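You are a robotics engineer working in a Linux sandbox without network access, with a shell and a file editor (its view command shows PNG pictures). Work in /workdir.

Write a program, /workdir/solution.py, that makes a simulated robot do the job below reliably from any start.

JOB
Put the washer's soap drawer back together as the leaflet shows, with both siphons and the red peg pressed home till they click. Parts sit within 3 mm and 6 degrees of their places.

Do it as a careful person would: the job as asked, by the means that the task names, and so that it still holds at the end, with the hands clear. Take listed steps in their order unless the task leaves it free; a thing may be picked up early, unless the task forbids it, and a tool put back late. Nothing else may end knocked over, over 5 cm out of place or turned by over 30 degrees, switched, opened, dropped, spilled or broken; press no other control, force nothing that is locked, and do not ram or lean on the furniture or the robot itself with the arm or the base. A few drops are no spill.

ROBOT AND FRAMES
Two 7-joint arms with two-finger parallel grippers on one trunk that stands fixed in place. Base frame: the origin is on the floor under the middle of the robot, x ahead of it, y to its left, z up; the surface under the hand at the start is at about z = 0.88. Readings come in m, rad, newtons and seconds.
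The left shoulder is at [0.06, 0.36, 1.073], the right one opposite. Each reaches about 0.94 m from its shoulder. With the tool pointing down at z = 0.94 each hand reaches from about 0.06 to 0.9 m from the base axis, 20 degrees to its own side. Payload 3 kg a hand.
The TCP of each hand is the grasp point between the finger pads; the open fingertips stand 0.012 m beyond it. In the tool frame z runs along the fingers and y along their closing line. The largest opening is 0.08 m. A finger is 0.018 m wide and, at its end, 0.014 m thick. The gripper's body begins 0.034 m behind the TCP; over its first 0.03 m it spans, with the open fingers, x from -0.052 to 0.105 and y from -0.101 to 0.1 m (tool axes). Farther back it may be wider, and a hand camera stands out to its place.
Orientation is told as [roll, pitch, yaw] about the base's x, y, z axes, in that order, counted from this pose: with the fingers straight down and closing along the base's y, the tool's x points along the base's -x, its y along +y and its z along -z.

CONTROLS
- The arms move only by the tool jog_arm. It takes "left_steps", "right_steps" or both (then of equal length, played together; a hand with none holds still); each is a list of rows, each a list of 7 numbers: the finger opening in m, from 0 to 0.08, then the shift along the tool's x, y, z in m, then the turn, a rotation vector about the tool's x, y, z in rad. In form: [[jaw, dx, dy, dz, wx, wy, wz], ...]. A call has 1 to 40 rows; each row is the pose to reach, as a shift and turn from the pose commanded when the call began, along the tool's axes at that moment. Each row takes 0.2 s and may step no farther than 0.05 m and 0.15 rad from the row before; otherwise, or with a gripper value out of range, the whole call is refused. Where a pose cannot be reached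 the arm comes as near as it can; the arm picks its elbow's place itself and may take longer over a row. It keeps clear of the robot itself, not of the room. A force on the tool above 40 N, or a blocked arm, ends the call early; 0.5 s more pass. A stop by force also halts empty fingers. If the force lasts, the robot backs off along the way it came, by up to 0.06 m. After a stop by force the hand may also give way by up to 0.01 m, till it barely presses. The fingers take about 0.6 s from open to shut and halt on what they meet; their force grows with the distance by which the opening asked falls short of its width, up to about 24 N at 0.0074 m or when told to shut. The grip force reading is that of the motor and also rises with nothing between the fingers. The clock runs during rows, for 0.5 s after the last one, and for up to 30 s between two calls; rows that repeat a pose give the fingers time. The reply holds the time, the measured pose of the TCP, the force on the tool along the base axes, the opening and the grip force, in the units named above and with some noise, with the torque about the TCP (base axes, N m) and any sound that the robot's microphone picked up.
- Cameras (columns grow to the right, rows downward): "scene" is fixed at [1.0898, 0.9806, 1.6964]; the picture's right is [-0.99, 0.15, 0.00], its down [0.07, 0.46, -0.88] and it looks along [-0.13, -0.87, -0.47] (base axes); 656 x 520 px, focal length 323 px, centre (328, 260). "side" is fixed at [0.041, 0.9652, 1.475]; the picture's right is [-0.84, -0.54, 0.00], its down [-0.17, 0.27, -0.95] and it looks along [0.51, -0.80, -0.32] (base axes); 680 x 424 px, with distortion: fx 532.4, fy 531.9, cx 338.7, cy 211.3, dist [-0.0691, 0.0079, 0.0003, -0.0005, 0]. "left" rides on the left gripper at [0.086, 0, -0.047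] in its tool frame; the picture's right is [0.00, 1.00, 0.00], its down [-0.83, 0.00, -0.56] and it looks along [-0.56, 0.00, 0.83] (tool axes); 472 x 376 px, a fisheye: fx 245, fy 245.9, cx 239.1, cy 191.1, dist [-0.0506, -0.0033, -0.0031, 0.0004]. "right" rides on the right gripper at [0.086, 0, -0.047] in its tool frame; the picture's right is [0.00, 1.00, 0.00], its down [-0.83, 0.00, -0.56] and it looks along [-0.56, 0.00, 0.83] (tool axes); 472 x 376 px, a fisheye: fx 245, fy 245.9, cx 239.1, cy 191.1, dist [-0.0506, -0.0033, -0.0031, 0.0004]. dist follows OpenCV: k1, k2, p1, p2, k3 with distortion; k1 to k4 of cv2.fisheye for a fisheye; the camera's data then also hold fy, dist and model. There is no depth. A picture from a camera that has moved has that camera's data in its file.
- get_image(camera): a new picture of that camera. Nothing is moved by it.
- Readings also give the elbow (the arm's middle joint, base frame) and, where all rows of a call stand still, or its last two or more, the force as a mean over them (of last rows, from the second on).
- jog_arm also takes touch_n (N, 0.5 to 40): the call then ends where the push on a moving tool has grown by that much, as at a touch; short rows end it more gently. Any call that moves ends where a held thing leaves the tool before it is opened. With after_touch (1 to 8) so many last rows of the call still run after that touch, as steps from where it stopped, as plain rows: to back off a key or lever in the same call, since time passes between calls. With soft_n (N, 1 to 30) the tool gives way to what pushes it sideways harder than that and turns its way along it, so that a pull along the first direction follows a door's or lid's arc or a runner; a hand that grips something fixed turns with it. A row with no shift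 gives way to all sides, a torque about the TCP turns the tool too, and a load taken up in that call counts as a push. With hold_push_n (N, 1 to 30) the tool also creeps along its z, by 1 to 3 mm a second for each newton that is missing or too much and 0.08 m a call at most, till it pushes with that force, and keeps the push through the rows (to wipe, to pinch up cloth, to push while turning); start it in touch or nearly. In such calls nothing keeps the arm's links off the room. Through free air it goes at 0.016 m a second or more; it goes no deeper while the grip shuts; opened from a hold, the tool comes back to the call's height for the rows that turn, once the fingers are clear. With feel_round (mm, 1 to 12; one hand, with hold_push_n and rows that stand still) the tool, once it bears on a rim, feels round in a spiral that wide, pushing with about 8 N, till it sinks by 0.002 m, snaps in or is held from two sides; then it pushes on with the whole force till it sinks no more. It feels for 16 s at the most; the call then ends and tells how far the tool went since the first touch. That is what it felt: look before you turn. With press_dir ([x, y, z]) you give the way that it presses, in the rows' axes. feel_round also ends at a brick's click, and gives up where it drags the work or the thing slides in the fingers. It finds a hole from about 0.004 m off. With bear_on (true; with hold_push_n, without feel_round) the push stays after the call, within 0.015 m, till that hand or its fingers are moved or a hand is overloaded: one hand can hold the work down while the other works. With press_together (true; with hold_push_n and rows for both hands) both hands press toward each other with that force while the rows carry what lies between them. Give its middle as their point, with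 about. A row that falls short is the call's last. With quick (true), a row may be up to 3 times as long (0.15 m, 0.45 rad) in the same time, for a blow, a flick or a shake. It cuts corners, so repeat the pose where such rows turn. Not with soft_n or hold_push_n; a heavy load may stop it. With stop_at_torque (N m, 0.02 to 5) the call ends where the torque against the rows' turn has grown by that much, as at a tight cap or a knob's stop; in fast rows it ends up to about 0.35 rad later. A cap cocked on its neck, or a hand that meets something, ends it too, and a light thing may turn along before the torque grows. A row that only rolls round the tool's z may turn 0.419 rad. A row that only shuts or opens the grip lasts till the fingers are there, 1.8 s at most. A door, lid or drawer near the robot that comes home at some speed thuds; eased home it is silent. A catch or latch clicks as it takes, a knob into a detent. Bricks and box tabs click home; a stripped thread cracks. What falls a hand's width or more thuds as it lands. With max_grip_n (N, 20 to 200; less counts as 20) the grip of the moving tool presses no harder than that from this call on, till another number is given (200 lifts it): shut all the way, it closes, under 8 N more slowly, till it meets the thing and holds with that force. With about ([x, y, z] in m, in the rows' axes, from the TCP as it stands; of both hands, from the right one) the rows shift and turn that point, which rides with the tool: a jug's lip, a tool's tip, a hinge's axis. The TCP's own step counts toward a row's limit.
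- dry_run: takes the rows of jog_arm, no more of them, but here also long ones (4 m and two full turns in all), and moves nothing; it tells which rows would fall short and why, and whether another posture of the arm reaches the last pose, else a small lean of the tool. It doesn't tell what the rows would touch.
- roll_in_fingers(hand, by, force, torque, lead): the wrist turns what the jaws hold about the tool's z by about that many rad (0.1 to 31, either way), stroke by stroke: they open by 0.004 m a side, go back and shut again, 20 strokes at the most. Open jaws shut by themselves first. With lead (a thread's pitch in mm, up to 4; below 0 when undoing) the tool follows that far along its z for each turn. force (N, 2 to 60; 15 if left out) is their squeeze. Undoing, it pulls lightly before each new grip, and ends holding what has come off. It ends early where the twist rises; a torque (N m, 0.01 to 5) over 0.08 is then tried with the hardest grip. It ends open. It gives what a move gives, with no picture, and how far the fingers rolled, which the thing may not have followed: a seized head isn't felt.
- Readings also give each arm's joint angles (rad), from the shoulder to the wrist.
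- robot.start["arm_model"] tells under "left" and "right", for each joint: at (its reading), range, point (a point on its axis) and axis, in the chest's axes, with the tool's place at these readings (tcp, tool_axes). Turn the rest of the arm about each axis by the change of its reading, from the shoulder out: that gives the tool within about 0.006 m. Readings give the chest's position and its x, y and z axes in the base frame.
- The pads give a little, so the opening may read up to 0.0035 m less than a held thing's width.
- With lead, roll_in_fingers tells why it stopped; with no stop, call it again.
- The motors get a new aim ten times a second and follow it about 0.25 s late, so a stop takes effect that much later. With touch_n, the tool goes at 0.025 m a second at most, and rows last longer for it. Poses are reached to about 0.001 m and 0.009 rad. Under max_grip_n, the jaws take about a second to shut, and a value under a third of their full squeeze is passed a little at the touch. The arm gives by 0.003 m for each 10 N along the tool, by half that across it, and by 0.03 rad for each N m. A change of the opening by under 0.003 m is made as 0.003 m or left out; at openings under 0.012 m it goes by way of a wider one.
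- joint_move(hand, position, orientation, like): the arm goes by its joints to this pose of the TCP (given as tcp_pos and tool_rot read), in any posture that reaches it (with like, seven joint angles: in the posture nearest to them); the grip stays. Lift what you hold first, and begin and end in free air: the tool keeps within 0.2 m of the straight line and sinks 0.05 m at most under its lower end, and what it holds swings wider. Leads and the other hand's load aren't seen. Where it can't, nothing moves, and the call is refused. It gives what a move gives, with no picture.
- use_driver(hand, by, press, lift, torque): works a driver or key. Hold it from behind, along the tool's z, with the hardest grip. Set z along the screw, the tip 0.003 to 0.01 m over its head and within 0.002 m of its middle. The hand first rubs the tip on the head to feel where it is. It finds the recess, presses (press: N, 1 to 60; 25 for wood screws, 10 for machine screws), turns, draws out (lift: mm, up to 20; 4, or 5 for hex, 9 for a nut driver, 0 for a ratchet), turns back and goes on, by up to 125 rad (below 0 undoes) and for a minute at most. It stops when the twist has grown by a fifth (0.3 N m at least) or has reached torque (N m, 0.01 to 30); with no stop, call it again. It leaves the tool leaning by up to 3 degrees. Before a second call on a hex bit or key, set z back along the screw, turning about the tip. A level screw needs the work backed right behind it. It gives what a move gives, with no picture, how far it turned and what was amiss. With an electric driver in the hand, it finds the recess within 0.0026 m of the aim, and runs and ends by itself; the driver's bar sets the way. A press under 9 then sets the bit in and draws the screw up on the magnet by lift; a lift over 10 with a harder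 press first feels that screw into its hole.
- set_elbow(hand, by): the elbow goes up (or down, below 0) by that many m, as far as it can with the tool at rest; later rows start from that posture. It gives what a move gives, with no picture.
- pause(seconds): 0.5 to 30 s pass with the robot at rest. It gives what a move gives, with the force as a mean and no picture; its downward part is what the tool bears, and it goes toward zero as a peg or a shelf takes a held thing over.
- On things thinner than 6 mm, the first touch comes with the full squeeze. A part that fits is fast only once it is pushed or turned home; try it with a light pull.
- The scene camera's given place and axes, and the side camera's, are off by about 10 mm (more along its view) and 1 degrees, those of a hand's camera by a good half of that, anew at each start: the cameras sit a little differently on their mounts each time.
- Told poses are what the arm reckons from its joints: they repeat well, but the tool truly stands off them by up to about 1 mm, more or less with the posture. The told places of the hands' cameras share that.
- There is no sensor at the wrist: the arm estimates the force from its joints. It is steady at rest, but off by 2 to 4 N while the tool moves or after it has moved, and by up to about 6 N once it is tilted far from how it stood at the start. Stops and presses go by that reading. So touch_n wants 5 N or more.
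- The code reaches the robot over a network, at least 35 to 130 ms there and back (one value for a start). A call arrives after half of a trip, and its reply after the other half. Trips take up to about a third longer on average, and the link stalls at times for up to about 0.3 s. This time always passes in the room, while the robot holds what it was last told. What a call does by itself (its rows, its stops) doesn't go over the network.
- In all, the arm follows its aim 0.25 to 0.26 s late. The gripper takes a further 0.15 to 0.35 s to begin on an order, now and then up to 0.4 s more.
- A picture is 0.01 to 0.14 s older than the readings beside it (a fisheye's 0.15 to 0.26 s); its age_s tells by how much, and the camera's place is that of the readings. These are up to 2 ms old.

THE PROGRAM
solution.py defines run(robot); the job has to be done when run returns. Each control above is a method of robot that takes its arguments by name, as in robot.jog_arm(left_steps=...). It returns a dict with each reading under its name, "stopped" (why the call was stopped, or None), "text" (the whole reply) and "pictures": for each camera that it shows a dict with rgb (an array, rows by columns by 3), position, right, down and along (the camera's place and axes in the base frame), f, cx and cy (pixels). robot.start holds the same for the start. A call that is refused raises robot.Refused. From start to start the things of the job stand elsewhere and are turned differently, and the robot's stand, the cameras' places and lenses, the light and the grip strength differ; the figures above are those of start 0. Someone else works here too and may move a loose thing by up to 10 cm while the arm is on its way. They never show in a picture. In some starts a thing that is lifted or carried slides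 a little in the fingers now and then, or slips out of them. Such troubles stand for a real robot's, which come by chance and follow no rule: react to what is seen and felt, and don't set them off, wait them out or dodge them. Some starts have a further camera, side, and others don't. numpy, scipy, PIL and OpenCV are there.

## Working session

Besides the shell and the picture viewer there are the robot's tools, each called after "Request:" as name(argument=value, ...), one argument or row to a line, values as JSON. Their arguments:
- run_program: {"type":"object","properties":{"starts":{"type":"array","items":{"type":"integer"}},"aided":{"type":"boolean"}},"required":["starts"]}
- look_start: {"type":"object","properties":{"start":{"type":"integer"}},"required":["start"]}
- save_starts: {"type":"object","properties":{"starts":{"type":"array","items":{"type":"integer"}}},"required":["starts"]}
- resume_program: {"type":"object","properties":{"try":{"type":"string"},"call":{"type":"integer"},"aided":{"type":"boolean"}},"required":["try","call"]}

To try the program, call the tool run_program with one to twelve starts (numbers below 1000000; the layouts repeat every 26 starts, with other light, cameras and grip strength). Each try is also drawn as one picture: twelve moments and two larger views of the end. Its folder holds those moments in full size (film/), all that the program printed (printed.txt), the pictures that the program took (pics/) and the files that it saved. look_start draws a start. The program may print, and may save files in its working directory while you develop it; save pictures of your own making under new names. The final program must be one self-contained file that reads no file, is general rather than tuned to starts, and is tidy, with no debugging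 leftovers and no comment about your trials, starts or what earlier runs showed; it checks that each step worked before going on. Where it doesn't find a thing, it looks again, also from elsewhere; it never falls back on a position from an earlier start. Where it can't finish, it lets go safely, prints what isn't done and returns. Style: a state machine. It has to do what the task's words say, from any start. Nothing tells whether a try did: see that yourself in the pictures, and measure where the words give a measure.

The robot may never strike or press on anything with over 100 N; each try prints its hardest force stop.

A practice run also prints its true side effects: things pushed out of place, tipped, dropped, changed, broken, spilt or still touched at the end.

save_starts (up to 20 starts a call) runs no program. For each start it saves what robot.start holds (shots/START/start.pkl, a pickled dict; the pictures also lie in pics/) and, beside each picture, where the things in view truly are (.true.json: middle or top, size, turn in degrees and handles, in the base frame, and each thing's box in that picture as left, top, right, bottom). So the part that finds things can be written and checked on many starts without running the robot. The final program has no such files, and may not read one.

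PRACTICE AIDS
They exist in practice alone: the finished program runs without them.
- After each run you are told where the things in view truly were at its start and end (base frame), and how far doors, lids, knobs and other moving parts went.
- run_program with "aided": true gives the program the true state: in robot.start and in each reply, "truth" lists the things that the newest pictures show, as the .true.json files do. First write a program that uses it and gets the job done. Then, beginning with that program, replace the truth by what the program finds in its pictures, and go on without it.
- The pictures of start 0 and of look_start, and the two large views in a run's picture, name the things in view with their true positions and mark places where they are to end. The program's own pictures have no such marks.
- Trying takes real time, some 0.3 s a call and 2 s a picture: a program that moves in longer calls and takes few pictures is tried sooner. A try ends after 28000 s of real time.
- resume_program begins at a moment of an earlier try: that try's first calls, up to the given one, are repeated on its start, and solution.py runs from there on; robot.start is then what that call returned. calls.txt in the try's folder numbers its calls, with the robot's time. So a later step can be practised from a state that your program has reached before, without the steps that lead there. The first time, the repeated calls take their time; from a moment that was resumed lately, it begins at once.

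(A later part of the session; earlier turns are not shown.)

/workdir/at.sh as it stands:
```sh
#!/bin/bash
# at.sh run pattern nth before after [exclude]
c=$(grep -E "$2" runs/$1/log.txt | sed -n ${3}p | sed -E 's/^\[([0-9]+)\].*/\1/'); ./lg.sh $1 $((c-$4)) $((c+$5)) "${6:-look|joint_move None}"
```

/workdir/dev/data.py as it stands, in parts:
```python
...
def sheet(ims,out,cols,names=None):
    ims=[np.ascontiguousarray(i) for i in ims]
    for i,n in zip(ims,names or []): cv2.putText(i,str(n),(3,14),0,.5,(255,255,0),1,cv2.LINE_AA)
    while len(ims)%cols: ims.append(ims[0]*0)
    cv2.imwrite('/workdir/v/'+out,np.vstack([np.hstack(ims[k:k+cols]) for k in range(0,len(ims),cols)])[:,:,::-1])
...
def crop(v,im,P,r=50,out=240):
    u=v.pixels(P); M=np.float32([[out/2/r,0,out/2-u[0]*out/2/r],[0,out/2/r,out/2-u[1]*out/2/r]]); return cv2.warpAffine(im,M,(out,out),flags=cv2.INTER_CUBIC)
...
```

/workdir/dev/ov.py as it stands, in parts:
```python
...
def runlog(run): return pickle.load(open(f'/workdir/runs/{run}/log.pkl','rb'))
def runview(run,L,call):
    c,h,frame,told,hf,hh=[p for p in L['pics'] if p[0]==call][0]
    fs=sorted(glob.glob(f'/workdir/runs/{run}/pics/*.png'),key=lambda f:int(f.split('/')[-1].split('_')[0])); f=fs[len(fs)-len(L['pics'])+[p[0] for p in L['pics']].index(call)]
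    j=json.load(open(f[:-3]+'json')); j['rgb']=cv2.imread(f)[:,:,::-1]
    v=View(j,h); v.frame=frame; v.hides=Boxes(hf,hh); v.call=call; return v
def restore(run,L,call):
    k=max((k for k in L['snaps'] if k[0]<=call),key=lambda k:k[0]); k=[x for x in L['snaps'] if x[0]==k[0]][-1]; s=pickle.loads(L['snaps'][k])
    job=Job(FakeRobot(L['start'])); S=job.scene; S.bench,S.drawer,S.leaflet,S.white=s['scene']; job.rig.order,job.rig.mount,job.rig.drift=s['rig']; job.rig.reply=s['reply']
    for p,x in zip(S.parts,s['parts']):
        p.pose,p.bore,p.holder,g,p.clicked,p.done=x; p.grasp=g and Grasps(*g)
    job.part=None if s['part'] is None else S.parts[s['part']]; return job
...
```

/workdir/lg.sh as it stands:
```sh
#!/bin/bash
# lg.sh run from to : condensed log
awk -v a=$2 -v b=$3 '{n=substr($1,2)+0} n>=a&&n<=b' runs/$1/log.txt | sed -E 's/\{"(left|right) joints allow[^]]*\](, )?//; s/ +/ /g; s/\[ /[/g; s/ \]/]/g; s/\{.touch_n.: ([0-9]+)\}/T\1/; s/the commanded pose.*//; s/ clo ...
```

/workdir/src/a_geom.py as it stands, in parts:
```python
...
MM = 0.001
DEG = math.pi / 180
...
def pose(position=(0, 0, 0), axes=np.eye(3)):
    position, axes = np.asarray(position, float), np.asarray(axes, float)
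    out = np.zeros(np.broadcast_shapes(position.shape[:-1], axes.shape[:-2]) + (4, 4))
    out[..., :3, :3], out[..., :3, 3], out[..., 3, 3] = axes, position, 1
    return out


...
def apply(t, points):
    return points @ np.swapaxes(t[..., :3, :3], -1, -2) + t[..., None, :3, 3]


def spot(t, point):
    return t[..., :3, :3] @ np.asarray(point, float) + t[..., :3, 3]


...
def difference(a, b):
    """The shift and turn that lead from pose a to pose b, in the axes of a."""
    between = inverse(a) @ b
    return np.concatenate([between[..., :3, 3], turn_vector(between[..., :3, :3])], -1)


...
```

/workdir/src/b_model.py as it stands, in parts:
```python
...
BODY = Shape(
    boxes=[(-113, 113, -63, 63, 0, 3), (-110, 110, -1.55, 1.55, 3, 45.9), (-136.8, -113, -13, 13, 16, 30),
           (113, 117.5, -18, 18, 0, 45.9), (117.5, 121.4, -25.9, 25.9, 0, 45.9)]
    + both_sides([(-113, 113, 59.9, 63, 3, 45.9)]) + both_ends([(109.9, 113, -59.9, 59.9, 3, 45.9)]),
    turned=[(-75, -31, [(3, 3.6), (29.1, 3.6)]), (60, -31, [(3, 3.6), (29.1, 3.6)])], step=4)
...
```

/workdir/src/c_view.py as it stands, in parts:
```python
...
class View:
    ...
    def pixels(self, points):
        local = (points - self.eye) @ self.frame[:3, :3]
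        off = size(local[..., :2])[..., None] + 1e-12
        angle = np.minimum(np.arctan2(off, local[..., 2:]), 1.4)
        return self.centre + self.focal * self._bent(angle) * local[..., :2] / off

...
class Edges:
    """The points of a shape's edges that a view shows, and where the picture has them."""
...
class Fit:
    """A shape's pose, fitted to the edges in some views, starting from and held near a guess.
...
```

```bash
cd /workdir && for r in 012_start0 012_start5 012_start22 012_start19 012_start25 012_start10; do echo "== $r"; grep -E "SETBACK" runs/$r/log.txt | cut -c1-130; tail -1 runs/$r/log.txt | cut -c1-100; done
```

```text
== 012_start0
[377] SETBACK it does not sit in its place
[453] SETBACK it does not sit in its place
[796]   look l n503 s0.70 drift [ 0.1 -1.3 -0.3] [-0.2  0.1  0.1]
== 012_start5
[365] SETBACK it does not sit in its place
[488] SETBACK the fingers shut to 0.0 mm instead of 57.0 mm
[512] SETBACK the fingers shut to 0.0 mm instead of 57.0 mm
[562] SETBACK the right hand did not get through: out of reach
[1070] STATE finish  clock 1945 cpu 411 wall 3725
== 012_start22
[130] SETBACK the right arm did not get through: stopped (right hand): the held thing left the tool; the commanded pose is now the
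[211] SETBACK it does not sit in its place
[496]   place_plans 2 l c0.0 lean1 w4 at[ 0.4  0.7 39.1] t0
== 012_start19
[355] SETBACK it does not sit in its place
[426] SETBACK it does not sit in its place
[516] SETBACK it does not go into its place
[565] SETBACK it does not go into its place
[614] SETBACK it does not go into its place
[935] SETBACK the right hand did not get through: stopped in row 10 (left hand): the force on the tool passed its limit at 48 N (t
[950] SETBACK it is not in the fingers as it should be
[952] SETBACK it is not in the fingers as it should be
[954] SETBACK it is not in the fingers as it should be
[1058] SETBACK it does not go into its place
[1138]    joint_move None {'stops so far': '1, the hardest at 48 N'}
== 012_start25
[135] SETBACK the right hand did not get through: stopped in row 4 (right hand): the held thing left the tool; the commanded pose 
[699] SETBACK the right hand did not get through: stopped in row 5 (right hand): the held thing left the tool; the commanded pose 
[809] SETBACK the left hand did not get through: stopped in row 9 (left hand): the force on the tool passed its limit at 46 N (the
[814] SETBACK the left arm did not get through: stopped (left hand): the force on the tool passed its limit at 50 N (the readings 
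[818] SETBACK there is no free way to park the left arm
[822] SETBACK there is no free way to park the left arm
[824] SETBACK there is no free way to park the left arm
[827] SETBACK the left arm did not get through: stopped (left hand): the force on the tool passed its limit at 49 N (the readings 
[829] SETBACK there is no free way to park the left arm
[831] SETBACK there is no free way to park the left arm
[833] SETBACK there is no free way to park the left arm
[835] SETBACK there is no free way to park the left arm
[837] SETBACK there is no free way to park the left arm
[840] SETBACK the left arm did not get through: stopped (left hand): the force on the tool passed its limit at 70 N (the readings 
[842] SETBACK there is no free way to park the left arm
[844] SETBACK there is no free way to park the left arm
[846] SETBACK there is no free way to park the left arm
[849] SETBACK the left arm did not get through: stopped (left hand): the force on the tool passed its limit at 60 N (the readings 
[851] SETBACK there is no free way to park the left arm
[854] SETBACK the left arm did not get through: stopped (right hand): the force on the tool passed its limit at 50 N (the readings
[889] SETBACK the left hand did not get through: stopped in row 2 (left hand): the arm was blocked (hand on something outside); th
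[996]    joint_move None {'stops so far': '7, the hardest at 70 N'}
== 012_start10
[141] SETBACK it does not lie as it seemed to
[155] SETBACK the left hand did not get through: stopped in row 11 (left hand): the force on the tool changed by as much as was as
[170] SETBACK it does not lie as it seemed to
[195] SETBACK there is no room for a hand to take it
[319] SETBACK it does not sit in its place
[424] SETBACK it does not go into its place
[520] SETBACK it does not go into its place
[590] SETBACK it does not go into its place
[749] SETBACK it does not go into its place
[1154] SETBACK the fingers shut to 21.5 mm instead of 18.0 mm
[1176] SETBACK the fingers shut to 21.5 mm instead of 18.0 mm
[1198] SETBACK the fingers shut to 22.3 mm instead of 18.0 mm
[1220] SETBACK the fingers shut to 22.0 mm instead of 18.0 mm
[1243] SETBACK there is no room for a hand to take it
[1243] STATE finish  clock 2052 cpu 401 wall 4602
```

```bash
cd /workdir && ./at.sh 012_start10 "STATE insert fluff" 1 8 70 "joint_move None"
```

```text
[355] jog l 2 [20 -2.5 -0.5 -0.8] T8 F [0.7 0.8 -0.4] w20.0 g0 z56.8 
[356] jog l 9 [20 -0.3 -0.1 16.7] T8 F [0 0.7 0] w20.0 g0 z39.9 
[357] jog l 1 [0 0 0 0] F [-0.3 0.9 -0.2] w4.1 g25 z39.8 
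[359] jog l 6 [0 -0.2 0.1 -16] T20 F [-0.3 0.8 -0.6] w4.1 g25 z55.6 
[360] jog l 6 [0 -0.6 0.4 -44] F [0 0.6 0.1] w4.1 g25 z100.0 
[360] STATE hold fluff sieve
[362] look l n323 s0.53 drift [-1.6 -0.3 0.3] [-0.1 -0.1 0.2]
[362] hold merit 1.73 s0.80 1 shift [9 0.1 0.1] [0.1 6.2 0.7] bore 0 err [-3.7 -0.9 0.4] tilt 6/0
[362] place_plans 2 l c0.2 lean6 w4 at[0 9.4 39.8] t0
[363] STATE insert fluff sieve
[363] watch_plans 13 r c3.0 lean62 t1
[367] look l n504 s0.57 drift [-0.7 -0.3 0.1] [0 0 0.4]
[369] look r n350 s0.48 drift [0 0 0] [0 0 -0]
[369] hold merit 1.43 s0.78 2 shift [-3.1 -0.3 0.8] [-0.4 -5.3 -0.8] bore 0 err [-1 -0.6 -0.7] tilt 5/5
[370] jog l 7 [0 7.3 0.5 33.4] T8 F [-0.1 -0.2 0.1] w4.1 g25 z93.6 
[372] look l n471 s0.52 drift [-1.3 -0.1 0.9] [0 0 0.5]
[374] look r n310 s0.46 drift [0 0 0] [0 0 0]
[374] hold merit 1.47 s0.77 2 shift [0.9 0.2 -0.4] [-0.1 0.1 -0.2] bore 0 err [-0.8 -0.6 -1.7] tilt 0/1
[375] jog l 1 [0 -0.1 -0.5 -0.4] F [-1.2 0.9 0.4] w4.1 g26 z94.6 
[376] jog l 2 [0 0.6 -0.1 4.6] T8 F [-0.9 0.1 -0.3] w4.1 g25 z89.2 
[377] jog l 1 [0 -0.8 0.4 -0.7] T8 F [-1.2 0.2 -0.4] w4.1 g25 z90.3 
[378] jog l 1 [0 0.1 -0.3 0.4] T8 F [-1 0.5 -0.2] w4.1 g25 z89.0 
[379] jog l 31 [0 1.3 0.2 45] T8 F [-1.5 2 1.7] w4.1 g25 z85.4 TOUCH@7; 
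[380] jog l 3 [0 -0.2 0 -8.5] F [-1.4 0.9 0.8] w4.1 g24 z94.3 
[381] jog l 1 [0 1.2 0.6 0.3] T8 F [-0.8 1 1] w4.1 g25 z93.6 
[383] look l n475 s0.54 drift [-1.2 -0.4 0.9] [0 0 0.5]
[385] look r n308 s0.46 drift [0 0 0] [0 0 0]
[385] hold merit 1.48 s0.81 2 shift [0.2 0.2 -0.3] [0 -0.4 -0] bore 0 err [-1.4 -0.8 -1.3] tilt 0/1
[386] jog l 1 [0 -0.7 -0.3 -0.1] F [-0.8 1 1] w4.1 g24 z93.5 
[387] jog l 2 [0 -0.7 -0.3 3.9] T8 F [-0.4 0.4 -0.2] w4.1 g25 z90.0 
[388] jog l 1 [0 -0.1 0.9 0.4] T8 F [-0.7 -0.1 -0.5] w4.1 g24 z89.6 
[389] jog l 1 [0 0.2 0.4 -0] T8 F [0 0.2 -0.1] w4.1 g25 z89.6 
[390] jog l 31 [0 0.4 -0.7 46] T8 F [0.7 0 0.3] w4.1 g25 z85.8 TOUCH@8; 
[391] jog l 3 [0 -0.1 -0.1 -7.8] F [-0.4 -0.6 -1] w4.1 g25 z93.7 
[392] jog l 1 [0 0.1 -0.5 0.1] T8 F [-0.9 -0.7 -0.7] w4.1 g25 z93.5 
[394] look l n470 s0.52 drift [-1.3 -0.2 0.8] [0 0 0.5]
[396] look r n311 s0.43 drift [0 0 0] [0 0 0]
[396] hold merit 1.48 s0.79 2 shift [-0.4 -0.1 0.4] [0.1 0 0] bore 0 err [-1.2 -0.3 -1.6] tilt 0/0
[397] jog l 1 [0 0.5 -0.7 -0.4] F [-0.5 -0.8 -0.7] w4.1 g25 z93.3 
[398] jog l 2 [0 0.6 0.7 3.4] T8 F [-1.4 -0.3 -0.4] w4.1 g25 z90.0 
[399] jog l 1 [0 -0.4 -0.2 0.1] T8 F [-1 -0.3 -1.4] w4.1 g25 z89.9 
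[400] jog l 1 [0 -0.3 -0.2 -0] T8 F [-0.5 -0.8 -0.7] w4.1 g25 z89.7 
[401] jog l 31 [0 0.9 0.6 45.8] T8 F [-2 0 0.6] w4.1 g25 z85.5 TOUCH@8; 
[402] jog l 3 [0 -0.2 0 -8.4] F [0.1 -0.4 -0.2] w4.1 g25 z94.2 
[403] jog l 1 [0 0.5 0.3 0.3] T8 F [-0.7 0.6 0.1] w4.1 g26 z94.0 
[405] look l n476 s0.54 drift [-1.3 -0.2 0.5] [0 0 0.5]
[407] look r n308 s0.45 drift [0 0 0] [0 0 0]
[407] hold merit 1.50 s0.81 2 shift [0.4 -0.2 0.1] [0.3 -0.5 0.3] bore 0 err [-1.6 -0.9 -1] tilt 0/0
[408] jog l 1 [0 -0.9 0.9 0.2] F [-0.1 1.2 -1.3] w4.1 g25 z93.7 
[409] jog l 1 [0 -0.6 -0.4 -0] F [-0.8 1.1 -1] w4.1 g25 z93.6 
[410] jog l 2 [0 1.2 -0.2 3.9] T8 F [-1 1 -0.7] w4.1 g25 z90.0 
[411] jog l 1 [0 -0.4 0.5 0.3] T8 F [-0.5 0.7 -0.1] w4.1 g25 z88.7 
[412] jog l 30 [0 0.1 -0.8 45] T8 F [0.3 0.6 0.7] w4.1 g25 z85.8 TOUCH@7; 
[413] jog l 3 [0 0 0 -7.9] F [-0.4 0.4 -0.2] w4.1 g25 z94.2 
[414] jog l 1 [0 0.1 -0.4 0.5] T8 F [-0.5 0.2 -0.1] w4.1 g25 z93.1 
[416] look l n473 s0.50 drift [-1.2 -0.1 0.9] [0 0 0.5]
[418] look r n311 s0.44 drift [0 0 0] [0 0 -0]
[418] hold merit 1.46 s0.75 2 shift [-0.3 0.1 -0.4] [0 0.3 -0] bore 0 err [-0.9 -0.5 -0.6] tilt 0/0
[419] jog l 1 [0 -0.1 0.5 -0.5] F [-2 -0.7 -0.6] w4.1 g25 z93.9 
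[420] jog l 2 [0 0.7 -0.5 4.2] T8 F [-0.7 -0.2 -0.1] w4.1 g26 z89.6 
[421] jog l 1 [0 -0.6 0.3 -0.1] T8 F [-0.2 -0.5 -0.8] w4.1 g25 z89.7 
[422] jog l 1 [0 -0.4 0.3 0] T8 F [-0.8 -0.3 -0.2] w4.1 g25 z89.7 
[423] jog l 31 [0 0.9 -0.4 46] T8 F [-0.8 -0.2 1] w4.1 g25 z85.8 TOUCH@7; 
[424] jog l 3 [0 -0.1 0 -7.9] F [-0.1 -0.2 -0.1] w4.1 g25 z93.0 
[424] SETBACK it does not go into its place
[424] STATE recover fluff sieve
[425] jog l 15 [0 -0.8 -0.3 -60] T15 F [-0.2 -1 -0.3] w4.1 g26 z153.3 
[425] STATE hold fluff sieve
[427] look l n586 s0.65 drift [-0.8 -0.3 0.4] [0 -0.1 0.5]
[427] hold merit 1.79 s0.72 1 shift [0.1 -0.2 0.1] [0.1 0.1 0.2] bore 0 err [-1.7 -0.7 -0.3] tilt 0/0
[429] place_plans 2 l c0.1 lean1 w4 at[0.3 -7.3 39.9] t0
[431] STATE insert fluff sieve
[431] watch_plans 23 r c2.8 lean41 t1
```

```bash
cd /workdir && cat > dev/big.py <<'E'
"""big.py run call[,call] [x,y,z drawer mm] [r]: enlarged crops round a drawer point with the model's edges"""
exec(open('/workdir/dev/ov.py').read().split("if __name__")[0])
run=sys.argv[1]; L=runlog(run); ims=[]; P=np.array(eval(sys.argv[3]))*MM; r=float(sys.argv[4])
for call in map(int,sys.argv[2].split(',')):
    v=runview(run,L,call); job=restore(run,L,call); c=spot(job.scene.drawer,P); im=crop(v,v.rgb,c,r,500)
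    if sys.argv[5:]:
        e=Edges(v,BODY,job.scene.drawer,1.5); u0=v.pixels(c)
        for p in v.pixels(apply(job.scene.drawer,e.points)): cv2.circle(im,tuple(np.round(((p-u0)*250/r+250)*8).astype(int)),9,(255,0,0),-1,cv2.LINE_AA,3)
    ims.append(im)
sheet(ims,'a.png',min(3,len(ims)),sys.argv[2].split(','))
E
python dev/big.py 012_start10 367,372,374 "(-80,31,46)" 70 1
```

```text
(no output)
```

View /workdir/v/a.png

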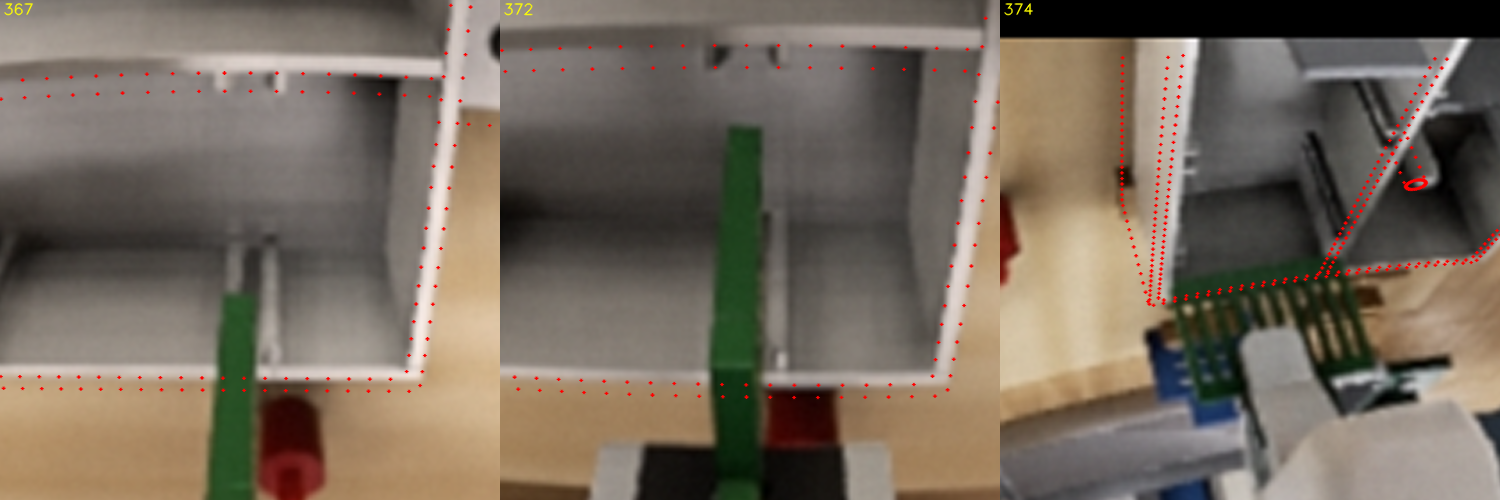

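```bash
cd /workdir && cat > dev/dr.py <<'E'
"""dr.py run: free fits of the drawer in the pictures of a run, relative to the calibrated pose"""
exec(open('/workdir/dev/ov.py').read().split("if __name__")[0])
run=sys.argv[1]; L=runlog(run); job=restore(run,L,10**6); D=job.scene.bench; last=D; st=int(sys.argv[2]); lo,hi=map(int,sys.argv[3:5]) if sys.argv[3:] else (0,10**6)
for p in [p for p in L['pics'] if lo<=p[0]<=hi][::st]:
    v=runview(run,L,p[0]); v.frame=p[3]@job.rig.mount[p[1]]
    fs=[Fit([v],BODY,D,(4*MM,4*MM,.5*MM,.002,.002,.03),start=s,reaches=(8,5,3,2,1.5)) for s in [D,last]+[D@pose((x,y,0)) for x in(-.002,.002) for y in(-.002,.002)]]
    f=max(fs,key=lambda f:f.support)
    if f.count>200 and f.support>.6:
        last=f.pose; d=difference(D,f.pose); print(p[0],p[1][0],'n%d s%.2f'%(f.count,f.support),np.round(d[:2]*1e3,1),'%.2f'%(d[5]/DEG),end=' | ')
E
python dev/dr.py 012_start10 4 0 700; echo; echo; python dev/dr.py 012_start19 4 0 700; echo; echo;  python dev/dr.py 012_start5 6; grep -n "STATE" runs/012_start10/log.txt | sed -E 's/ clock.*//; s/^[0-9]+://; s/STATE //' | head -40 | tr '\n' ' '
```

```text
6 l n751 s0.64 [-0.9  0.9] 0.14 | 23 l n686 s0.87 [-0.1  0.2] 0.06 | 38 r n692 s0.91 [ 0.2 -0.2] 0.07 | 53 l n657 s0.69 [-1.  -0.6] 0.29 | 70 r n315 s0.94 [-0.5 -0.3] -0.01 | 159 l n316 s0.85 [-0.6 -2.2] 0.43 | 207 l n309 s0.88 [ 0.  -1.7] 0.66 | 229 l n661 s0.88 [ 0.8 -3.2] 0.64 | 239 l n604 s0.82 [ 0.8 -3.1] 0.62 | 288 l n351 s0.84 [ 0.1 -3.2] 0.47 | 302 r n508 s0.75 [ 0.3 -3.3] 0.47 | 326 r n417 s0.96 [-0.5 -3.3] 0.47 | 345 l n414 s0.89 [-0.3 -2.2] 0.52 | 367 l n487 s0.92 [ 0.2 -3.3] 0.49 | 383 l n492 s0.89 [ 0.  -3.3] 0.56 | 405 l n497 s0.88 [ 0.2 -3.4] 0.63 | 427 l n587 s0.93 [ 0.  -3.3] 0.53 | 442 r n622 s0.88 [ 0.8 -3.7] 0.51 | 454 r n613 s0.87 [ 0.8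 -3.7] 0.53 | 472 r n617 s0.86 [ 0.8 -3.7] 0.53 | 491 r n620 s0.87 [ 0.8 -3.7] 0.54 | 514 r n612 s0.88 [ 0.7 -3.3] 0.37 | 536 l n540 s0.83 [-0.9 -2. ] 0.36 | 552 l n533 s0.82 [-0.7 -1.8] 0.38 | 572 l n532 s0.85 [-0.6 -1.7] 0.45 | 593 l n667 s0.93 [-1.  -1.7] 0.35 | 608 r n710 s0.83 [ 0.7 -3. ] 0.25 | 620 r n710 s0.82 [ 0.6 -3. ] 0.22 | 645 l n424 s0.85 [-0.2 -1.7] 0.31 | 667 l n352 s0.82 [ 0.  -1.3] 0.40 | 690 l n616 s0.88 [-0.1 -2.7] 0.39 | 

6 l n750 s0.71 [-0.9  0.1] 0.18 | 23 l n704 s0.89 [-0.2  0.7] 0.04 | 39 r n656 s0.94 [ 0.1 -0.2] 0.03 | 55 l n655 s0.70 [-0.6  0.5] 0.22 | 70 r n291 s0.93 [-0.1 -0.8] 0.03 | 115 r n268 s0.86 [-2.5  2. ] 0.27 | 139 l n647 s0.65 [-0.7  0.5] 0.30 | 177 r n648 s0.86 [-0.5 -0. ] -0.01 | 224 l n212 s0.68 [-0.4  0. ] -0.29 | 249 r n534 s0.79 [-0.3  0.2] -0.02 | 291 r n546 s0.78 [-0.8  0.2] 0.17 | 314 r n443 s0.74 [-0.2  1.4] 0.28 | 332 l n610 s0.67 [-0.9  1.2] 0.24 | 355 r n543 s0.82 [-0.6  0.5] 0.26 | 368 r n594 s0.83 [-0.6  0.6] 0.27 | 406 r n531 s0.76 [-1.   0.4] 0.27 | 429 r n592 s0.77 [-1.1  0.5] 0.20 | 469 r n321 s0.78 [-0.8  0.5] 0.18 | 494 r n476 s0.71 [-1.1  0.8] 0.08 | 522 r n541 s0.80 [-1.   0.9] 0.08 | 552 r n475 s0.71 [-1.1  1. ] 0.08 | 574 r n474 s0.76 [-1.2  0.9] 0.09 | 609 r n454 s0.73 [-1.3  0.9] 0.07 | 629 r n490 s0.73 [-1.2  1.1] 0.09 | 656 l n447 s0.69 [-0.8  1.4] -0.02 | 

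6 l n751 s0.72 [-0.8 -0. ] 0.31 | 29 l n594 s0.94 [-0.4 -0.2] -0.02 | 54 l n655 s0.75 [-0.7 -0.6] 0.13 | 148 r n429 s0.84 [-0.4  2.5] 0.11 | 175 r n412 s0.93 [0.2 0.4] 0.07 | 225 l n624 s0.70 [ 0.  -1.3] 0.01 | 252 l n524 s0.78 [-0.7 -0.7] 0.09 | 302 l n567 s0.71 [-0.2  0.8] 0.42 | 332 r n604 s0.73 [-0.2  1.1] 0.32 | 362 r n703 s0.81 [-0.2  0.8] 0.24 | 407 r n685 s0.84 [0.4 0.6] 0.25 | 431 l n285 s0.77 [0.3 2.9] 0.51 | 458 r n665 s0.63 [-1.5  1.5] -0.43 | 553 r n579 s0.76 [0. 1.] 0.33 | 574 l n729 s0.72 [-1.2 -1.8] -0.02 | 591 l n711 s0.71 [-1.3 -1.7] -0.04 | 666 r n685 s0.87 [-0.6 -0.9] -0.02 | 728 r n579 s0.79 [-1.1 -1. ] -0.03 | 784 r n618 s0.67 [-2.1 -1.9] -0.11 | 895 r n659 s0.73 [-0.8 -0.8] 0.02 | 1008 l n407 s0.72 [-1.1 -1.3] -0.19 | [0] find_drawer  [10] calibrate  [47] survey  [73] choose  [73] inspect softener siphon [83] pick softener siphon [99] hold softener siphon [99] put_down softener siphon [107] choose softener siphon [107] inspect softener siphon [115] pick softener siphon [129] hold softener siphon [131] hand_over softener siphon [141] recover softener siphon [141] hold softener siphon [147] insert softener siphon [155] recover softener siphon [157] hold softener siphon [162] hand_over softener siphon [170] recover softener siphon [170] hold softener siphon [170] put_down softener siphon [179] choose softener siphon [179] inspect bleach siphon [195] pick bleach siphon [195] recover bleach siphon [195] choose bleach siphon [195] inspect first divider [207] pick first divider [222] hold first divider [225] insert first divider [249] verify first divider [257] choose first divider [257] inspect second divider [269] pick second divider [286] hold second divider [290] insert second divider [311] verify second divider [319] recover second divider [319] choose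 second divider 
```

```bash
cd /workdir && ./lg.sh 012_start10 73 179 "look|joint_move None" | cut -c1-150
```

```text
[73] search softener siphon merit 1.33 bore 0 err [-0.2 -0.5 1.1] tilt 88/90 t2
[73] search bleach siphon merit 1.81 bore 5 err [-1.1 0.3 0.2] tilt 90/90 t1
[73] search fluff sieve merit 1.48 bore 0 err [-0.5 0 -0.1] tilt 0/0 t1
[73] search liquid gate merit 1.51 bore 0 err [-0.5 -0.1 0.2] tilt 1/0 t3
[73] search measuring beaker merit 1.70 bore 0 err [-0.7 0.6 -0.3] tilt 86/87 t2
[73] search softener cover merit 1.67 bore 0 err [-0.7 0.2 -0.4] tilt 0/0 t2
[73] search release peg merit 1.47 bore 0 err [-0.3 -0.4 1.4] tilt 177/180 t1
[73] search drawer front merit 1.56 bore 0 err [-0.7 -0.1 -0.6] tilt 1/0 t3
[73] search first divider merit 1.61 bore 0 err [-0.4 0.2 -0] tilt 1/0 t2
[73] search second divider merit 1.55 bore 0 err [-0.1 -0.1 0.3] tilt 1/0 t2
[73] STATE choose
[73] STATE inspect softener siphon
[81] go 85 l c-3.1 lean22 t3
[83] search softener siphon merit 1.60 bore 7 err [0.1 -0.8 1.7] tilt 94/90 t2
[83] STATE pick softener siphon
[83] pick_plans 4 l c13.9 lean4 w41 at[6 0 19.5] t16
[84] jog l 1 [57 0 0 0] F [-1.8 0.2 1.3] w57.1 g0 z81.5 
[89] confirm True [-2.5 0.2 1] [0 3.8 -0.4] bore 7 err [-0.4 -0.1 0.5] tilt 91/90
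[90] jog l 8 [57 0.1 -0.7 38.2] T8 F [-0.8 1.7 -0.7] w57.1 g0 z33.5 
[92] confirm True [0 0 -0.1] [-0.1 0 -0.4] bore 7 err [-0.2 -0.1 0.5] tilt 91/90
[93] jog l 2 [57 0.2 -0.2 2.2] T8 F [-1.2 1.6 0] w57.1 g0 z31.3 
[94] jog l 8 [57 0.3 -0.3 15.8] T8 F [0 0.7 1.1] w57.1 g0 z15.4 
[95] jog l 1 [0 0 0 0] F [7.9 1.6 1.2] w18.3 g25 z17.2 
[97] jog l 6 [0 0.1 -0.3 -16] T20 F [-1.2 -1.4 -0.3] w18.0 g25 z32.0 
[98] jog l 2 [0 -0.9 -2.7 -1.1] T20 F [-1.3 -0.7 -0.8] w18.0 g26 z32.9 
[99] jog l 6 [0 0.2 -0.7 -44] F [0 1.1 -1.6] w18.0 g26 z76.7 
[99] STATE hold softener siphon
[99] STATE put_down softener siphon
[99] put_down_plans 90 l c0.4 lean21 t2
[102] jog l 9 [0 -11.7 8.5 37.3] T8 F [-1.4 0.3 0.1] w18.0 g25 z34.8 
[103] jog l 18 [0 -6.7 4.2 20] T8 F [-0.7 0 0.1] w18.0 g26 z13.7 
[104] jog l 1 [38 0 0 0] F [-0.7 0 0.1] w38.0 g0 z13.7 
[106] jog l 12 [38 17.7 -12.7 -55.9] F [0.5 0.7 0.9] w38.0 g0 z73.2 
[107] jog l 1 [38 0.8 0.8 -0.5] F [0.8 -0.5 1.4] w38.0 g0 z73.9 
[107] STATE choose softener siphon
[107] STATE inspect softener siphon
[108] jog l 1 [80 0 0 0] F [0.8 -0.6 1.5] w79.8 g0 z73.9 
[115] search softener siphon merit 1.65 bore 1 err [0.3 1 0.4] tilt 89/90 t0
[115] STATE pick softener siphon
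[115] pick_plans 480 l c5.1 lean1 w19 at[6 0 7] t5
[116] jog l 1 [35 0 0 0] F [-0.5 0.1 -0.9] w34.8 g0 z85.9 
[120] confirm True [-0.6 1 0.1] [1.5 0.8 1.1] bore 7 err [-0.1 0.9 0.1] tilt 89/90
[121] jog l 8 [35 -0.4 -1.9 36.9] T8 F [0 0.9 0.8] w34.8 g0 z24.0 
[123] confirm True [0.8 0.3 -0.4] [-0.5 -0.9 -0.6] bore 23 err [-0.7 1.3 0.7] tilt 89/90
[124] jog l 2 [35 0.3 0.2 1.4] T8 F [0 -0.1 -0.8] w34.8 g0 z23.3 
[125] jog l 9 [35 -0.4 0.3 16.5] T8 F [-1.6 1.6 0.2] w34.8 g0 z6.4 
[126] jog l 1 [0 0 0 0] F [-1.6 1.5 0.1] w18.0 g25 z6.4 
[128] jog l 6 [0 -0.2 -0.1 -16] T20 F [-1.5 0.6 -1.6] w18.0 g25 z22.9 
[129] jog l 6 [0 -0.4 -0.2 -44] F [-0.9 0.9 -0.8] w18.0 g25 z66.5 
[129] STATE hold softener siphon
[131] hold merit 1.62 s0.81 1 shift [0 -0.1 -0.1] [0 0.6 0.4] bore 48 err [-0.9 1.3 0.6] tilt 90/89
[131] place_plans 0 t0
[131] go 0 None t0
[131] STATE hand_over softener siphon
[132] jog r 1 [31 0 0 0] F [-1.4 -0.4 2.9] w31.0 g0 z411.2 
[139] hold merit 1.52 s0.69 1 shift [-20.3 0.1 -3.9] [0 23 0.1] bore 19 err [0.7 -8.1 11.4] tilt 58/34
[141] confirm False [0 0 0] [0 0 0] bore 19 err [-0.3 -8.1 11.4] tilt 58/34
[141] SETBACK it does not lie as it seemed to
[141] STATE recover softener siphon
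[141] STATE hold softener siphon
[143] hold merit 1.70 s0.72 1 shift [-53.5 -0.4 23.3] [-71.8 0 -165.1] bore 10 err [-0.3 -8.1 11.4] tilt 122/34
[145] place_plans 2 l c2.4 lean66 w19 at[6 -1.6 48.7] t0
[147] STATE insert softener siphon
[147] watch_plans 91 r c1.2 lean67 t2
[154] hold merit 1.64 s0.80 2 shift [16.3 -0.6 12.1] [0.2 -23.4 0.3] bore 10 err [2.6 -0.8 0.2] tilt 24/156
[155] jog l 11 [0 -51.5 2.6 9.6] T8 F [4.4 1 -0.5] w18.0 g25 z94.8 TOUCH@11; 
[155] SETBACK the left hand did not get through: TOUCH@11; 
[155] STATE recover softener siphon
[156] jog l 15 [0 59.9 0.8 -3.4] T15 F [2.6 1.3 0.1] w18.0 g25 z154.6 
[157] jog l 1 [0 0.2 -0.8 0.9] T15 F [2.1 1 0.8] w18.0 g25 z155.4 
[157] STATE hold softener siphon
[159] hold merit 1.70 s0.76 1 shift [-26.4 1.2 0.8] [1.8 -46.8 173.3] bore 14 err [2.1 -0.7 0.4] tilt 178/177
[162] place_plans 0 t0
[162] go 0 None t0
[162] STATE hand_over softener siphon
[164] go 1 l c0.2 lean46 t3
[168] hold merit 1.47 s0.62 1 shift [-41.2 1.9 5] [35 -44.6 164.5] bore 16 err [3.9 -7 9.5] tilt 110/49
[170] confirm False [0 0 0] [0 0 0] bore 16 err [3.9 -7 9.5] tilt 110/49
[170] SETBACK it does not lie as it seemed to
[170] STATE recover softener siphon
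[170] STATE hold softener siphon
[170] STATE put_down softener siphon
[172] put_down_plans 90 l c0.4 lean10 t1
[175] jog l 9 [0 -3.4 6.3 39.3] T8 F [0.7 0.5 -0.1] w18.0 g25 z37.2 
[176] jog l 18 [0 -2.1 3 20.8] T8 F [-0.6 1.1 0.3] w18.0 g25 z17.0 
[177] jog l 1 [38 0 0 0] F [-0.6 1.1 0.4] w38.0 g0 z17.0 
[179] jog l 12 [38 5 -9.5 -59] F [-0.3 -0.8 0] w38.0 g0 z77.2 
[179] STATE choose softener siphon
[179] STATE inspect bleach siphon
```

```bash
cd /workdir && ./lg.sh 012_start10 1130 1156 "look|joint_move None" | cut -c1-150; echo; ./lg.sh 012_start22 108 213 "look|joint_move None" | cut -c1-140; python dev/ov.py 012_start10 $(grep "confirm" runs/012_start10/log.txt | sed -E 's/^\[([0-9]+)\].*/\1/' | awk '$1>1140&&$1<1156' | tr '\n' ',' | sed 's/,$//') 60
```

```text
[1130] jog l 1 [0 0 0.7 -2.4] T20 F [-0.2 -1.1 -0.4] w17.1 g26 z34.9 
[1131] jog l 6 [0 21 -6.3 -38.1] F [-1.2 0.6 0.1] w17.1 g25 z78.8 
[1131] STATE hold release peg
[1133] hold merit 1.73 s0.64 1 shift [0.2 -0.5 0.5] [0.1 -0.3 0.1] bore 0 err [3.2 -0.6 -1.7] tilt 172/171
[1133] place_plans 0 t0
[1133] go 0 None t0
[1133] STATE hand_over release peg
[1134] jog r 1 [30 0 0 0] F [-0.3 0.1 0.1] w30.2 g0 z410.9 
[1138] go 1 l c0.4 lean70 t3
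[1143] hold merit 1.63 s0.55 1 shift [0.7 0.8 -0] [0.4 0.8 0.3] bore 0 err [0.2 0.5 -0.3] tilt 100/101
[1145] confirm True [0.7 1.2 -0.6] [0.2 -0.1 -0.1] bore 0 err [-1.2 0.3 0] tilt 100/101
[1146] jog r 8 [30 0.3 -2.1 38.6] T8 F [0.1 0.5 -1.5] w30.2 g0 z93.9 
[1148] confirm True [-0.2 0 0.3] [-0.3 1.4 0.1] bore 0 err [-1.2 -0.1 0.2] tilt 99/101
[1149] jog r 2 [30 1.2 -0.4 1.4] T8 F [-0.4 1.5 -0.2] w30.2 g0 z94.9 
[1150] jog r 8 [30 -0.2 0.5 15.8] T8 F [-1 2.5 -1.4] w30.2 g0 z93.7 
[1151] jog r 1 [0 0 0 0] F [0.2 3.1 -1.4] w21.5 g25 z93.7 
[1153] jog r 1 [30 0 0 0] F [-0.9 1.2 -1.3] w29.6 g0 z93.8 
[1154] SETBACK the fingers shut to 21.5 mm instead of 18.0 mm
[1154] STATE recover release peg
[1155] jog r 15 [30 0 0 -60] T15 F [-2.2 2.4 -1] w29.6 g0 z98.5 
[1155] STATE hold release peg

[111] hold merit 1.86 s0.76 1 shift [0.4 0.1 -0.6] [-0.2 0 0.2] bore 17 err [0.1 2.5 -0.4] tilt 27/28
[113] confirm True [-1.3 0.6 -1.1] [0.3 0.5 0] bore 17 err [-0.7 2.3 -1.9] tilt 27/28
[114] jog r 8 [31 -0.3 0.1 37.8] T8 F [3.8 -1.8 0.9] w30.8 g0 z133.8 
[116] confirm True [-0.4 0 1.4] [0.1 0 0.1] bore 17 err [-0.9 1.3 -0.8] tilt 27/28
[117] jog r 1 [31 1 -0.5 0.8] T8 F [3.2 -2.1 1.5] w30.8 g0 z132.2 
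[118] jog r 8 [31 0.2 0.2 15.3] T8 F [2.5 -2.3 0.6] w30.8 g0 z123.7 
[119] jog r 1 [0 0 0 0] F [3.7 -1.9 0.3] w18.1 g40 z123.8 
[121] jog l 1 [47 0 0 0] F [-0.5 -2.4 1.8] w47.5 g0 z114.6 
[123] jog l 11 [47 0 0 -55] F [0.1 -2.6 1.1] w47.5 g0 z139.1 
[123] STATE hold softener siphon
[125] hold merit 1.22 s0.91 1 shift [-0.1 0.4 0] [-0.2 0.2 0.1] bore 17 err [-1.5 0.3 -0.8] tilt 27/28
[127] place_plans 5 r c0.7 lean30 w19 at[0.7 -1 34.7] t0
[130] joint_move stopped (right hand): the held thing left the tool; 
[130] SETBACK the right arm did not get through: stopped (right hand): the held thing left the tool; 
[130] STATE recover softener siphon
[131] jog r 1 [30 0 0 0] F [1.2 -1.1 0.6] w30.0 g0 z120.5 
[132] STATE choose softener siphon
[132] STATE inspect softener siphon
[135] jog l 1 [80 0 0 0] F [-1.9 0.5 1.5] w80.0 g0 z410.6 
[144] search softener siphon merit 1.79 bore 37 err [-0.2 -0.7 0.4] tilt 2/0 t0
[144] STATE pick softener siphon
[144] pick_plans 210 l c1.9 lean2 w19 at[0 0 25] t6
[145] jog l 1 [35 0 0 0] F [-1.7 -0.2 1.6] w35.1 g0 z97.3 
[149] confirm True [-1.9 0.1 0.2] [0.2 3 0.2] bore 48 err [-0.2 0.2 0.6] tilt 1/0
[150] jog l 8 [35 -0.8 1 36.4] T8 F [-1.8 0.6 2] w35.1 g0 z47.5 
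[152] confirm True [0.1 -0.1 -0.1] [-0.2 0 0.4] bore 57 err [-0.2 0.2 0.5] tilt 1/0
[153] jog l 2 [35 0.3 -0.3 2.5] T8 F [-2 1.1 1.8] w35.1 g0 z45.3 
[154] jog l 9 [35 0.4 -0.1 16] T8 F [-0.8 0.7 2] w35.1 g1 z29.1 
[155] jog l 1 [0 0 0 0] F [-1.4 0.5 1.4] w18.9 g40 z28.9 
[157] jog l 6 [0 0.3 0.3 -16] T20 F [-1.9 1.3 1.3] w18.7 g40 z45.4 
[158] jog l 6 [0 0.7 0.8 -44] F [-2.7 0.6 1.5] w18.7 g40 z89.0 
[158] STATE hold softener siphon
[160] hold merit 2.04 s0.95 1 shift [0.8 0.1 0.1] [0.4 0.2 -0] bore 61 err [-0.6 0.4 -0.2] tilt 1/1
[160] place_plans 10 l c0.6 lean1 w19 at[0.1 0.7 24.8] t0
[161] STATE insert softener siphon
[161] watch_plans 40 r c4.0 lean77 t2
[168] hold merit 1.80 s0.84 2 shift [1.1 0 -0.9] [-0.3 -1.8 -0] bore 62 err [-1.5 0.6 1.3] tilt 2/1
[169] jog l 8 [0 -1.2 0.1 36.1] T8 F [-3.1 1.2 1.5] w18.3 g40 z76.1 
[173] hold merit 1.86 s0.89 2 shift [0.9 -0.2 -0.4] [-0.4 -1.4 -0] bore 64 err [-2.3 0 1.3] tilt 2/1
[174] jog l 2 [0 -1 0 0.1] F [-2 1.5 0.7] w18.2 g40 z76.4 
[175] jog l 1 [0 0.3 0.7 0.1] F [-2 1.7 1] w18.2 g40 z76.5 
[176] jog l 1 [0 -0.1 -0.5 0.2] F [-2.1 1.7 0.9] w18.2 g40 z76.2 
[180] hold merit 1.88 s0.89 2 shift [0.3 0.5 0] [-0.3 -0.7 -0] bore 67 err [-2.4 0.3 1.2] tilt 1/3
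[181] jog l 1 [0 -0.1 0.7 0] F [-1.8 1.7 1.3] w18.2 g40 z76.2 
[182] jog l 9 [0 -1.3 -0.7 20.5] T8 F [-1.2 0.7 1.9] w18.2 g40 z55.8 
[183] jog l 1 [0 -0.2 -0.1 0.1] T8 F [-1.1 0.8 1.3] w18.2 g40 z55.8 
[184] jog l 13 [0 -1.5 0.2 19.1] T8 F [-2.3 -0.1 1] w18.2 g40 z36.2 
[185] jog l 1 [27 0 0 0] F [-4.6 3.7 1.9] w26.7 g0 z36.1 
[187] jog l 14 [27 0 0 -55] F [-0.8 0.5 0.6] w27.2 g0 z90.9 
[188] jog l 1 [27 0.4 2 -0.1] F [-1.3 0.5 0.8] w27.2 g0 z91.1 
[188] STATE press softener siphon
[188] press_plans 143 l c0.0 lean0 t1
[191] jog l 1 [0 0 0 0] F [-0.1 0.9 1.5] w18.3 g41 z91.3 
[196] jog l 15 [0 -1.5 0 42] T8 F [-1.5 0 0.9] w18.2 g40 z68.5 
[197] jog l 1 [0 -0.2 0.1 0.8] T8 F [-1.2 0.2 1] w18.2 g40 z67.0 
[198] jog l 5 [0 0 0 5] F [-1.9 0.3 0.9] w18.2 g40 z62.5 
[199] jog l 5 [0 0 0 5] F [-1.9 0.7 1.4] w18.2 g40 z57.5 
[200] jog l 5 [0 0 0 5] F [-2 0.6 1.6] w18.2 g40 z52.4 
[201] jog l 5 [0 0 0 5] F [-1.9 -0.3 1] w18.1 g40 z47.2 
[202] jog l 11 [0 0.3 0.3 -63] F [-1.4 1.1 -0.8] w18.1 g40 z110.5 
[202] STATE verify softener siphon
[203] jog l 1 [80 0 0 0] F [-1.5 1.1 -0.7] w80.0 g0 z110.4 
[211] seated False [-1.5 -0.4 8.4] [0 0.1 -0.1] err [8.2 13.4 -129.8] tilt 0/13
[211] SETBACK it does not sit in its place
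[211] STATE recover softener siphon
[211] STATE choose softener siphon
[211] STATE inspect softener siphon
```

View /workdir/v/a.png

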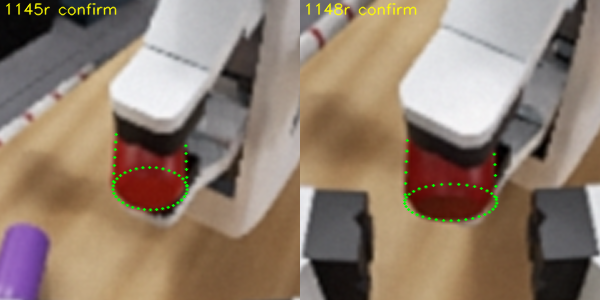

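```bash
cd /workdir && ls runs/012_start22 runs/012_start22/pics | head -80 | tr '\n' ' '; sed -n 183,196p runs/012_start22/calls.txt | cut -c1-200
```

```text
runs/012_start22: calls.txt film film.png log.txt pics printed.txt solution.py  runs/012_start22/pics: 000_left.json 000_left.png 000_right.json 000_right.png 000_scene.json 000_scene.png 000_side.json 000_side.png 007_left.json 007_left.png 012_right.json 012_right.png 018_left.json 018_left.png 023_left.json 023_left.png 027_left.json 027_left.png 032_left.json 032_left.png 038_left.json 038_left.png 045_right.json 045_right.png 049_right.json 049_right.png 053_right.json 053_right.png 056_right.json 056_right.png 060_right.json 060_right.png 067_left.json 067_left.png 072_left.json 072_left.png 076_left.json 076_left.png 084_right.json 084_right.png 089_right.json 089_right.png 094_right.json 094_right.png 102_left.json 102_left.png 107_left.json 107_left.png 116_left.json 116_left.png 120_left.json 120_left.png 129_left.json 129_left.png 139_left.json 139_left.png 141_right.json 141_right.png 144_right.json 144_right.png 154_right.json 154_right.png 171_left.json 171_left.png 176_left.json 176_left.png 181_left.json 181_left.png 185_left.json 185_left.png 183 371.3 s jog_arm
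184 374.6 s jog_arm
185 375.8 s jog_arm
186 377.0 s pause
187 380.5 s jog_arm
188 381.4 s jog_arm
189 384.7 s joint_move
190 386.8 s joint_move
191 388.1 s jog_arm
192 389.2 s pause
193 390.2 s joint_move
194 391.4 s pause
195 391.5 s get_image
196 395.3 s jog_arm
```

```bash
cd /workdir && python - <<'E'
import cv2,numpy as np,glob
fs=sorted(glob.glob('runs/012_start22/pics/*.png'),key=lambda f:int(f.split('/')[-1].split('_')[0]))
print([f.split('/')[-1] for f in fs[-12:]])
E
cat runs/012_start22/printed.txt | head -20; grep -n "STATE" runs/012_start22/log.txt | tail -22 | sed -E 's/ clock.*//; s/^[0-9]+://; s/STATE //' | tr '\n' ' '; ls runs/012_start22/film
```

```text
['474_left.png', '476_right.png', '480_left.png', '482_right.png', '496_right.png', '516_right.png', '519_right.png', '527_left.png', '531_left.png', '538_left.png', '541_left.png', '549_left.png']
softener siphon: the right arm did not get through: stopped (right hand): the held thing left the tool; the commanded pose is now the measured one
softener siphon: it does not sit in its place
[158] hold softener siphon [161] insert softener siphon [188] press softener siphon [202] verify softener siphon [211] recover softener siphon [211] choose softener siphon [211] inspect softener siphon [229] survey softener siphon [323] choose softener siphon [323] inspect softener siphon [323] survey softener siphon [361] choose softener siphon [361] inspect bleach siphon [369] pick bleach siphon [387] hold bleach siphon [391] insert bleach siphon [438] press bleach siphon [458] verify bleach siphon [467] choose bleach siphon [467] inspect first divider [479] pick first divider [494] hold first divider 00_0s.png
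01_44s.png
02_70s.png
03_111s.png
04_169s.png
05_251s.png
06_313s.png
07_433s.png
08_603s.png
09_790s.png
10_877s.png
11_1000s.png
```

```bash
cd /workdir && python - <<'E'
import cv2,numpy as np,glob
fs=sorted(glob.glob('runs/012_start22/pics/*.png'),key=lambda f:int(f.split('/')[-1].split('_')[0]))
fs=[f for f in fs if 203<int(f.split('/')[-1].split('_')[0])<260]
print([f.split('/')[-1] for f in fs])
ims=[cv2.putText(cv2.resize(cv2.imread(f),(354,282)),f.split('/')[-1],(3,14),0,.5,(0,255,255),1) for f in fs[:8]]
cv2.imwrite('v/a.png',np.vstack([np.hstack(ims[:4]),np.hstack(ims[4:8])]))
E
```

```text
['205_left.png', '207_right.png', '212_left.png', '214_right.png', '231_left.png', '245_left.png', '248_left.png', '251_left.png', '255_left.png']
```

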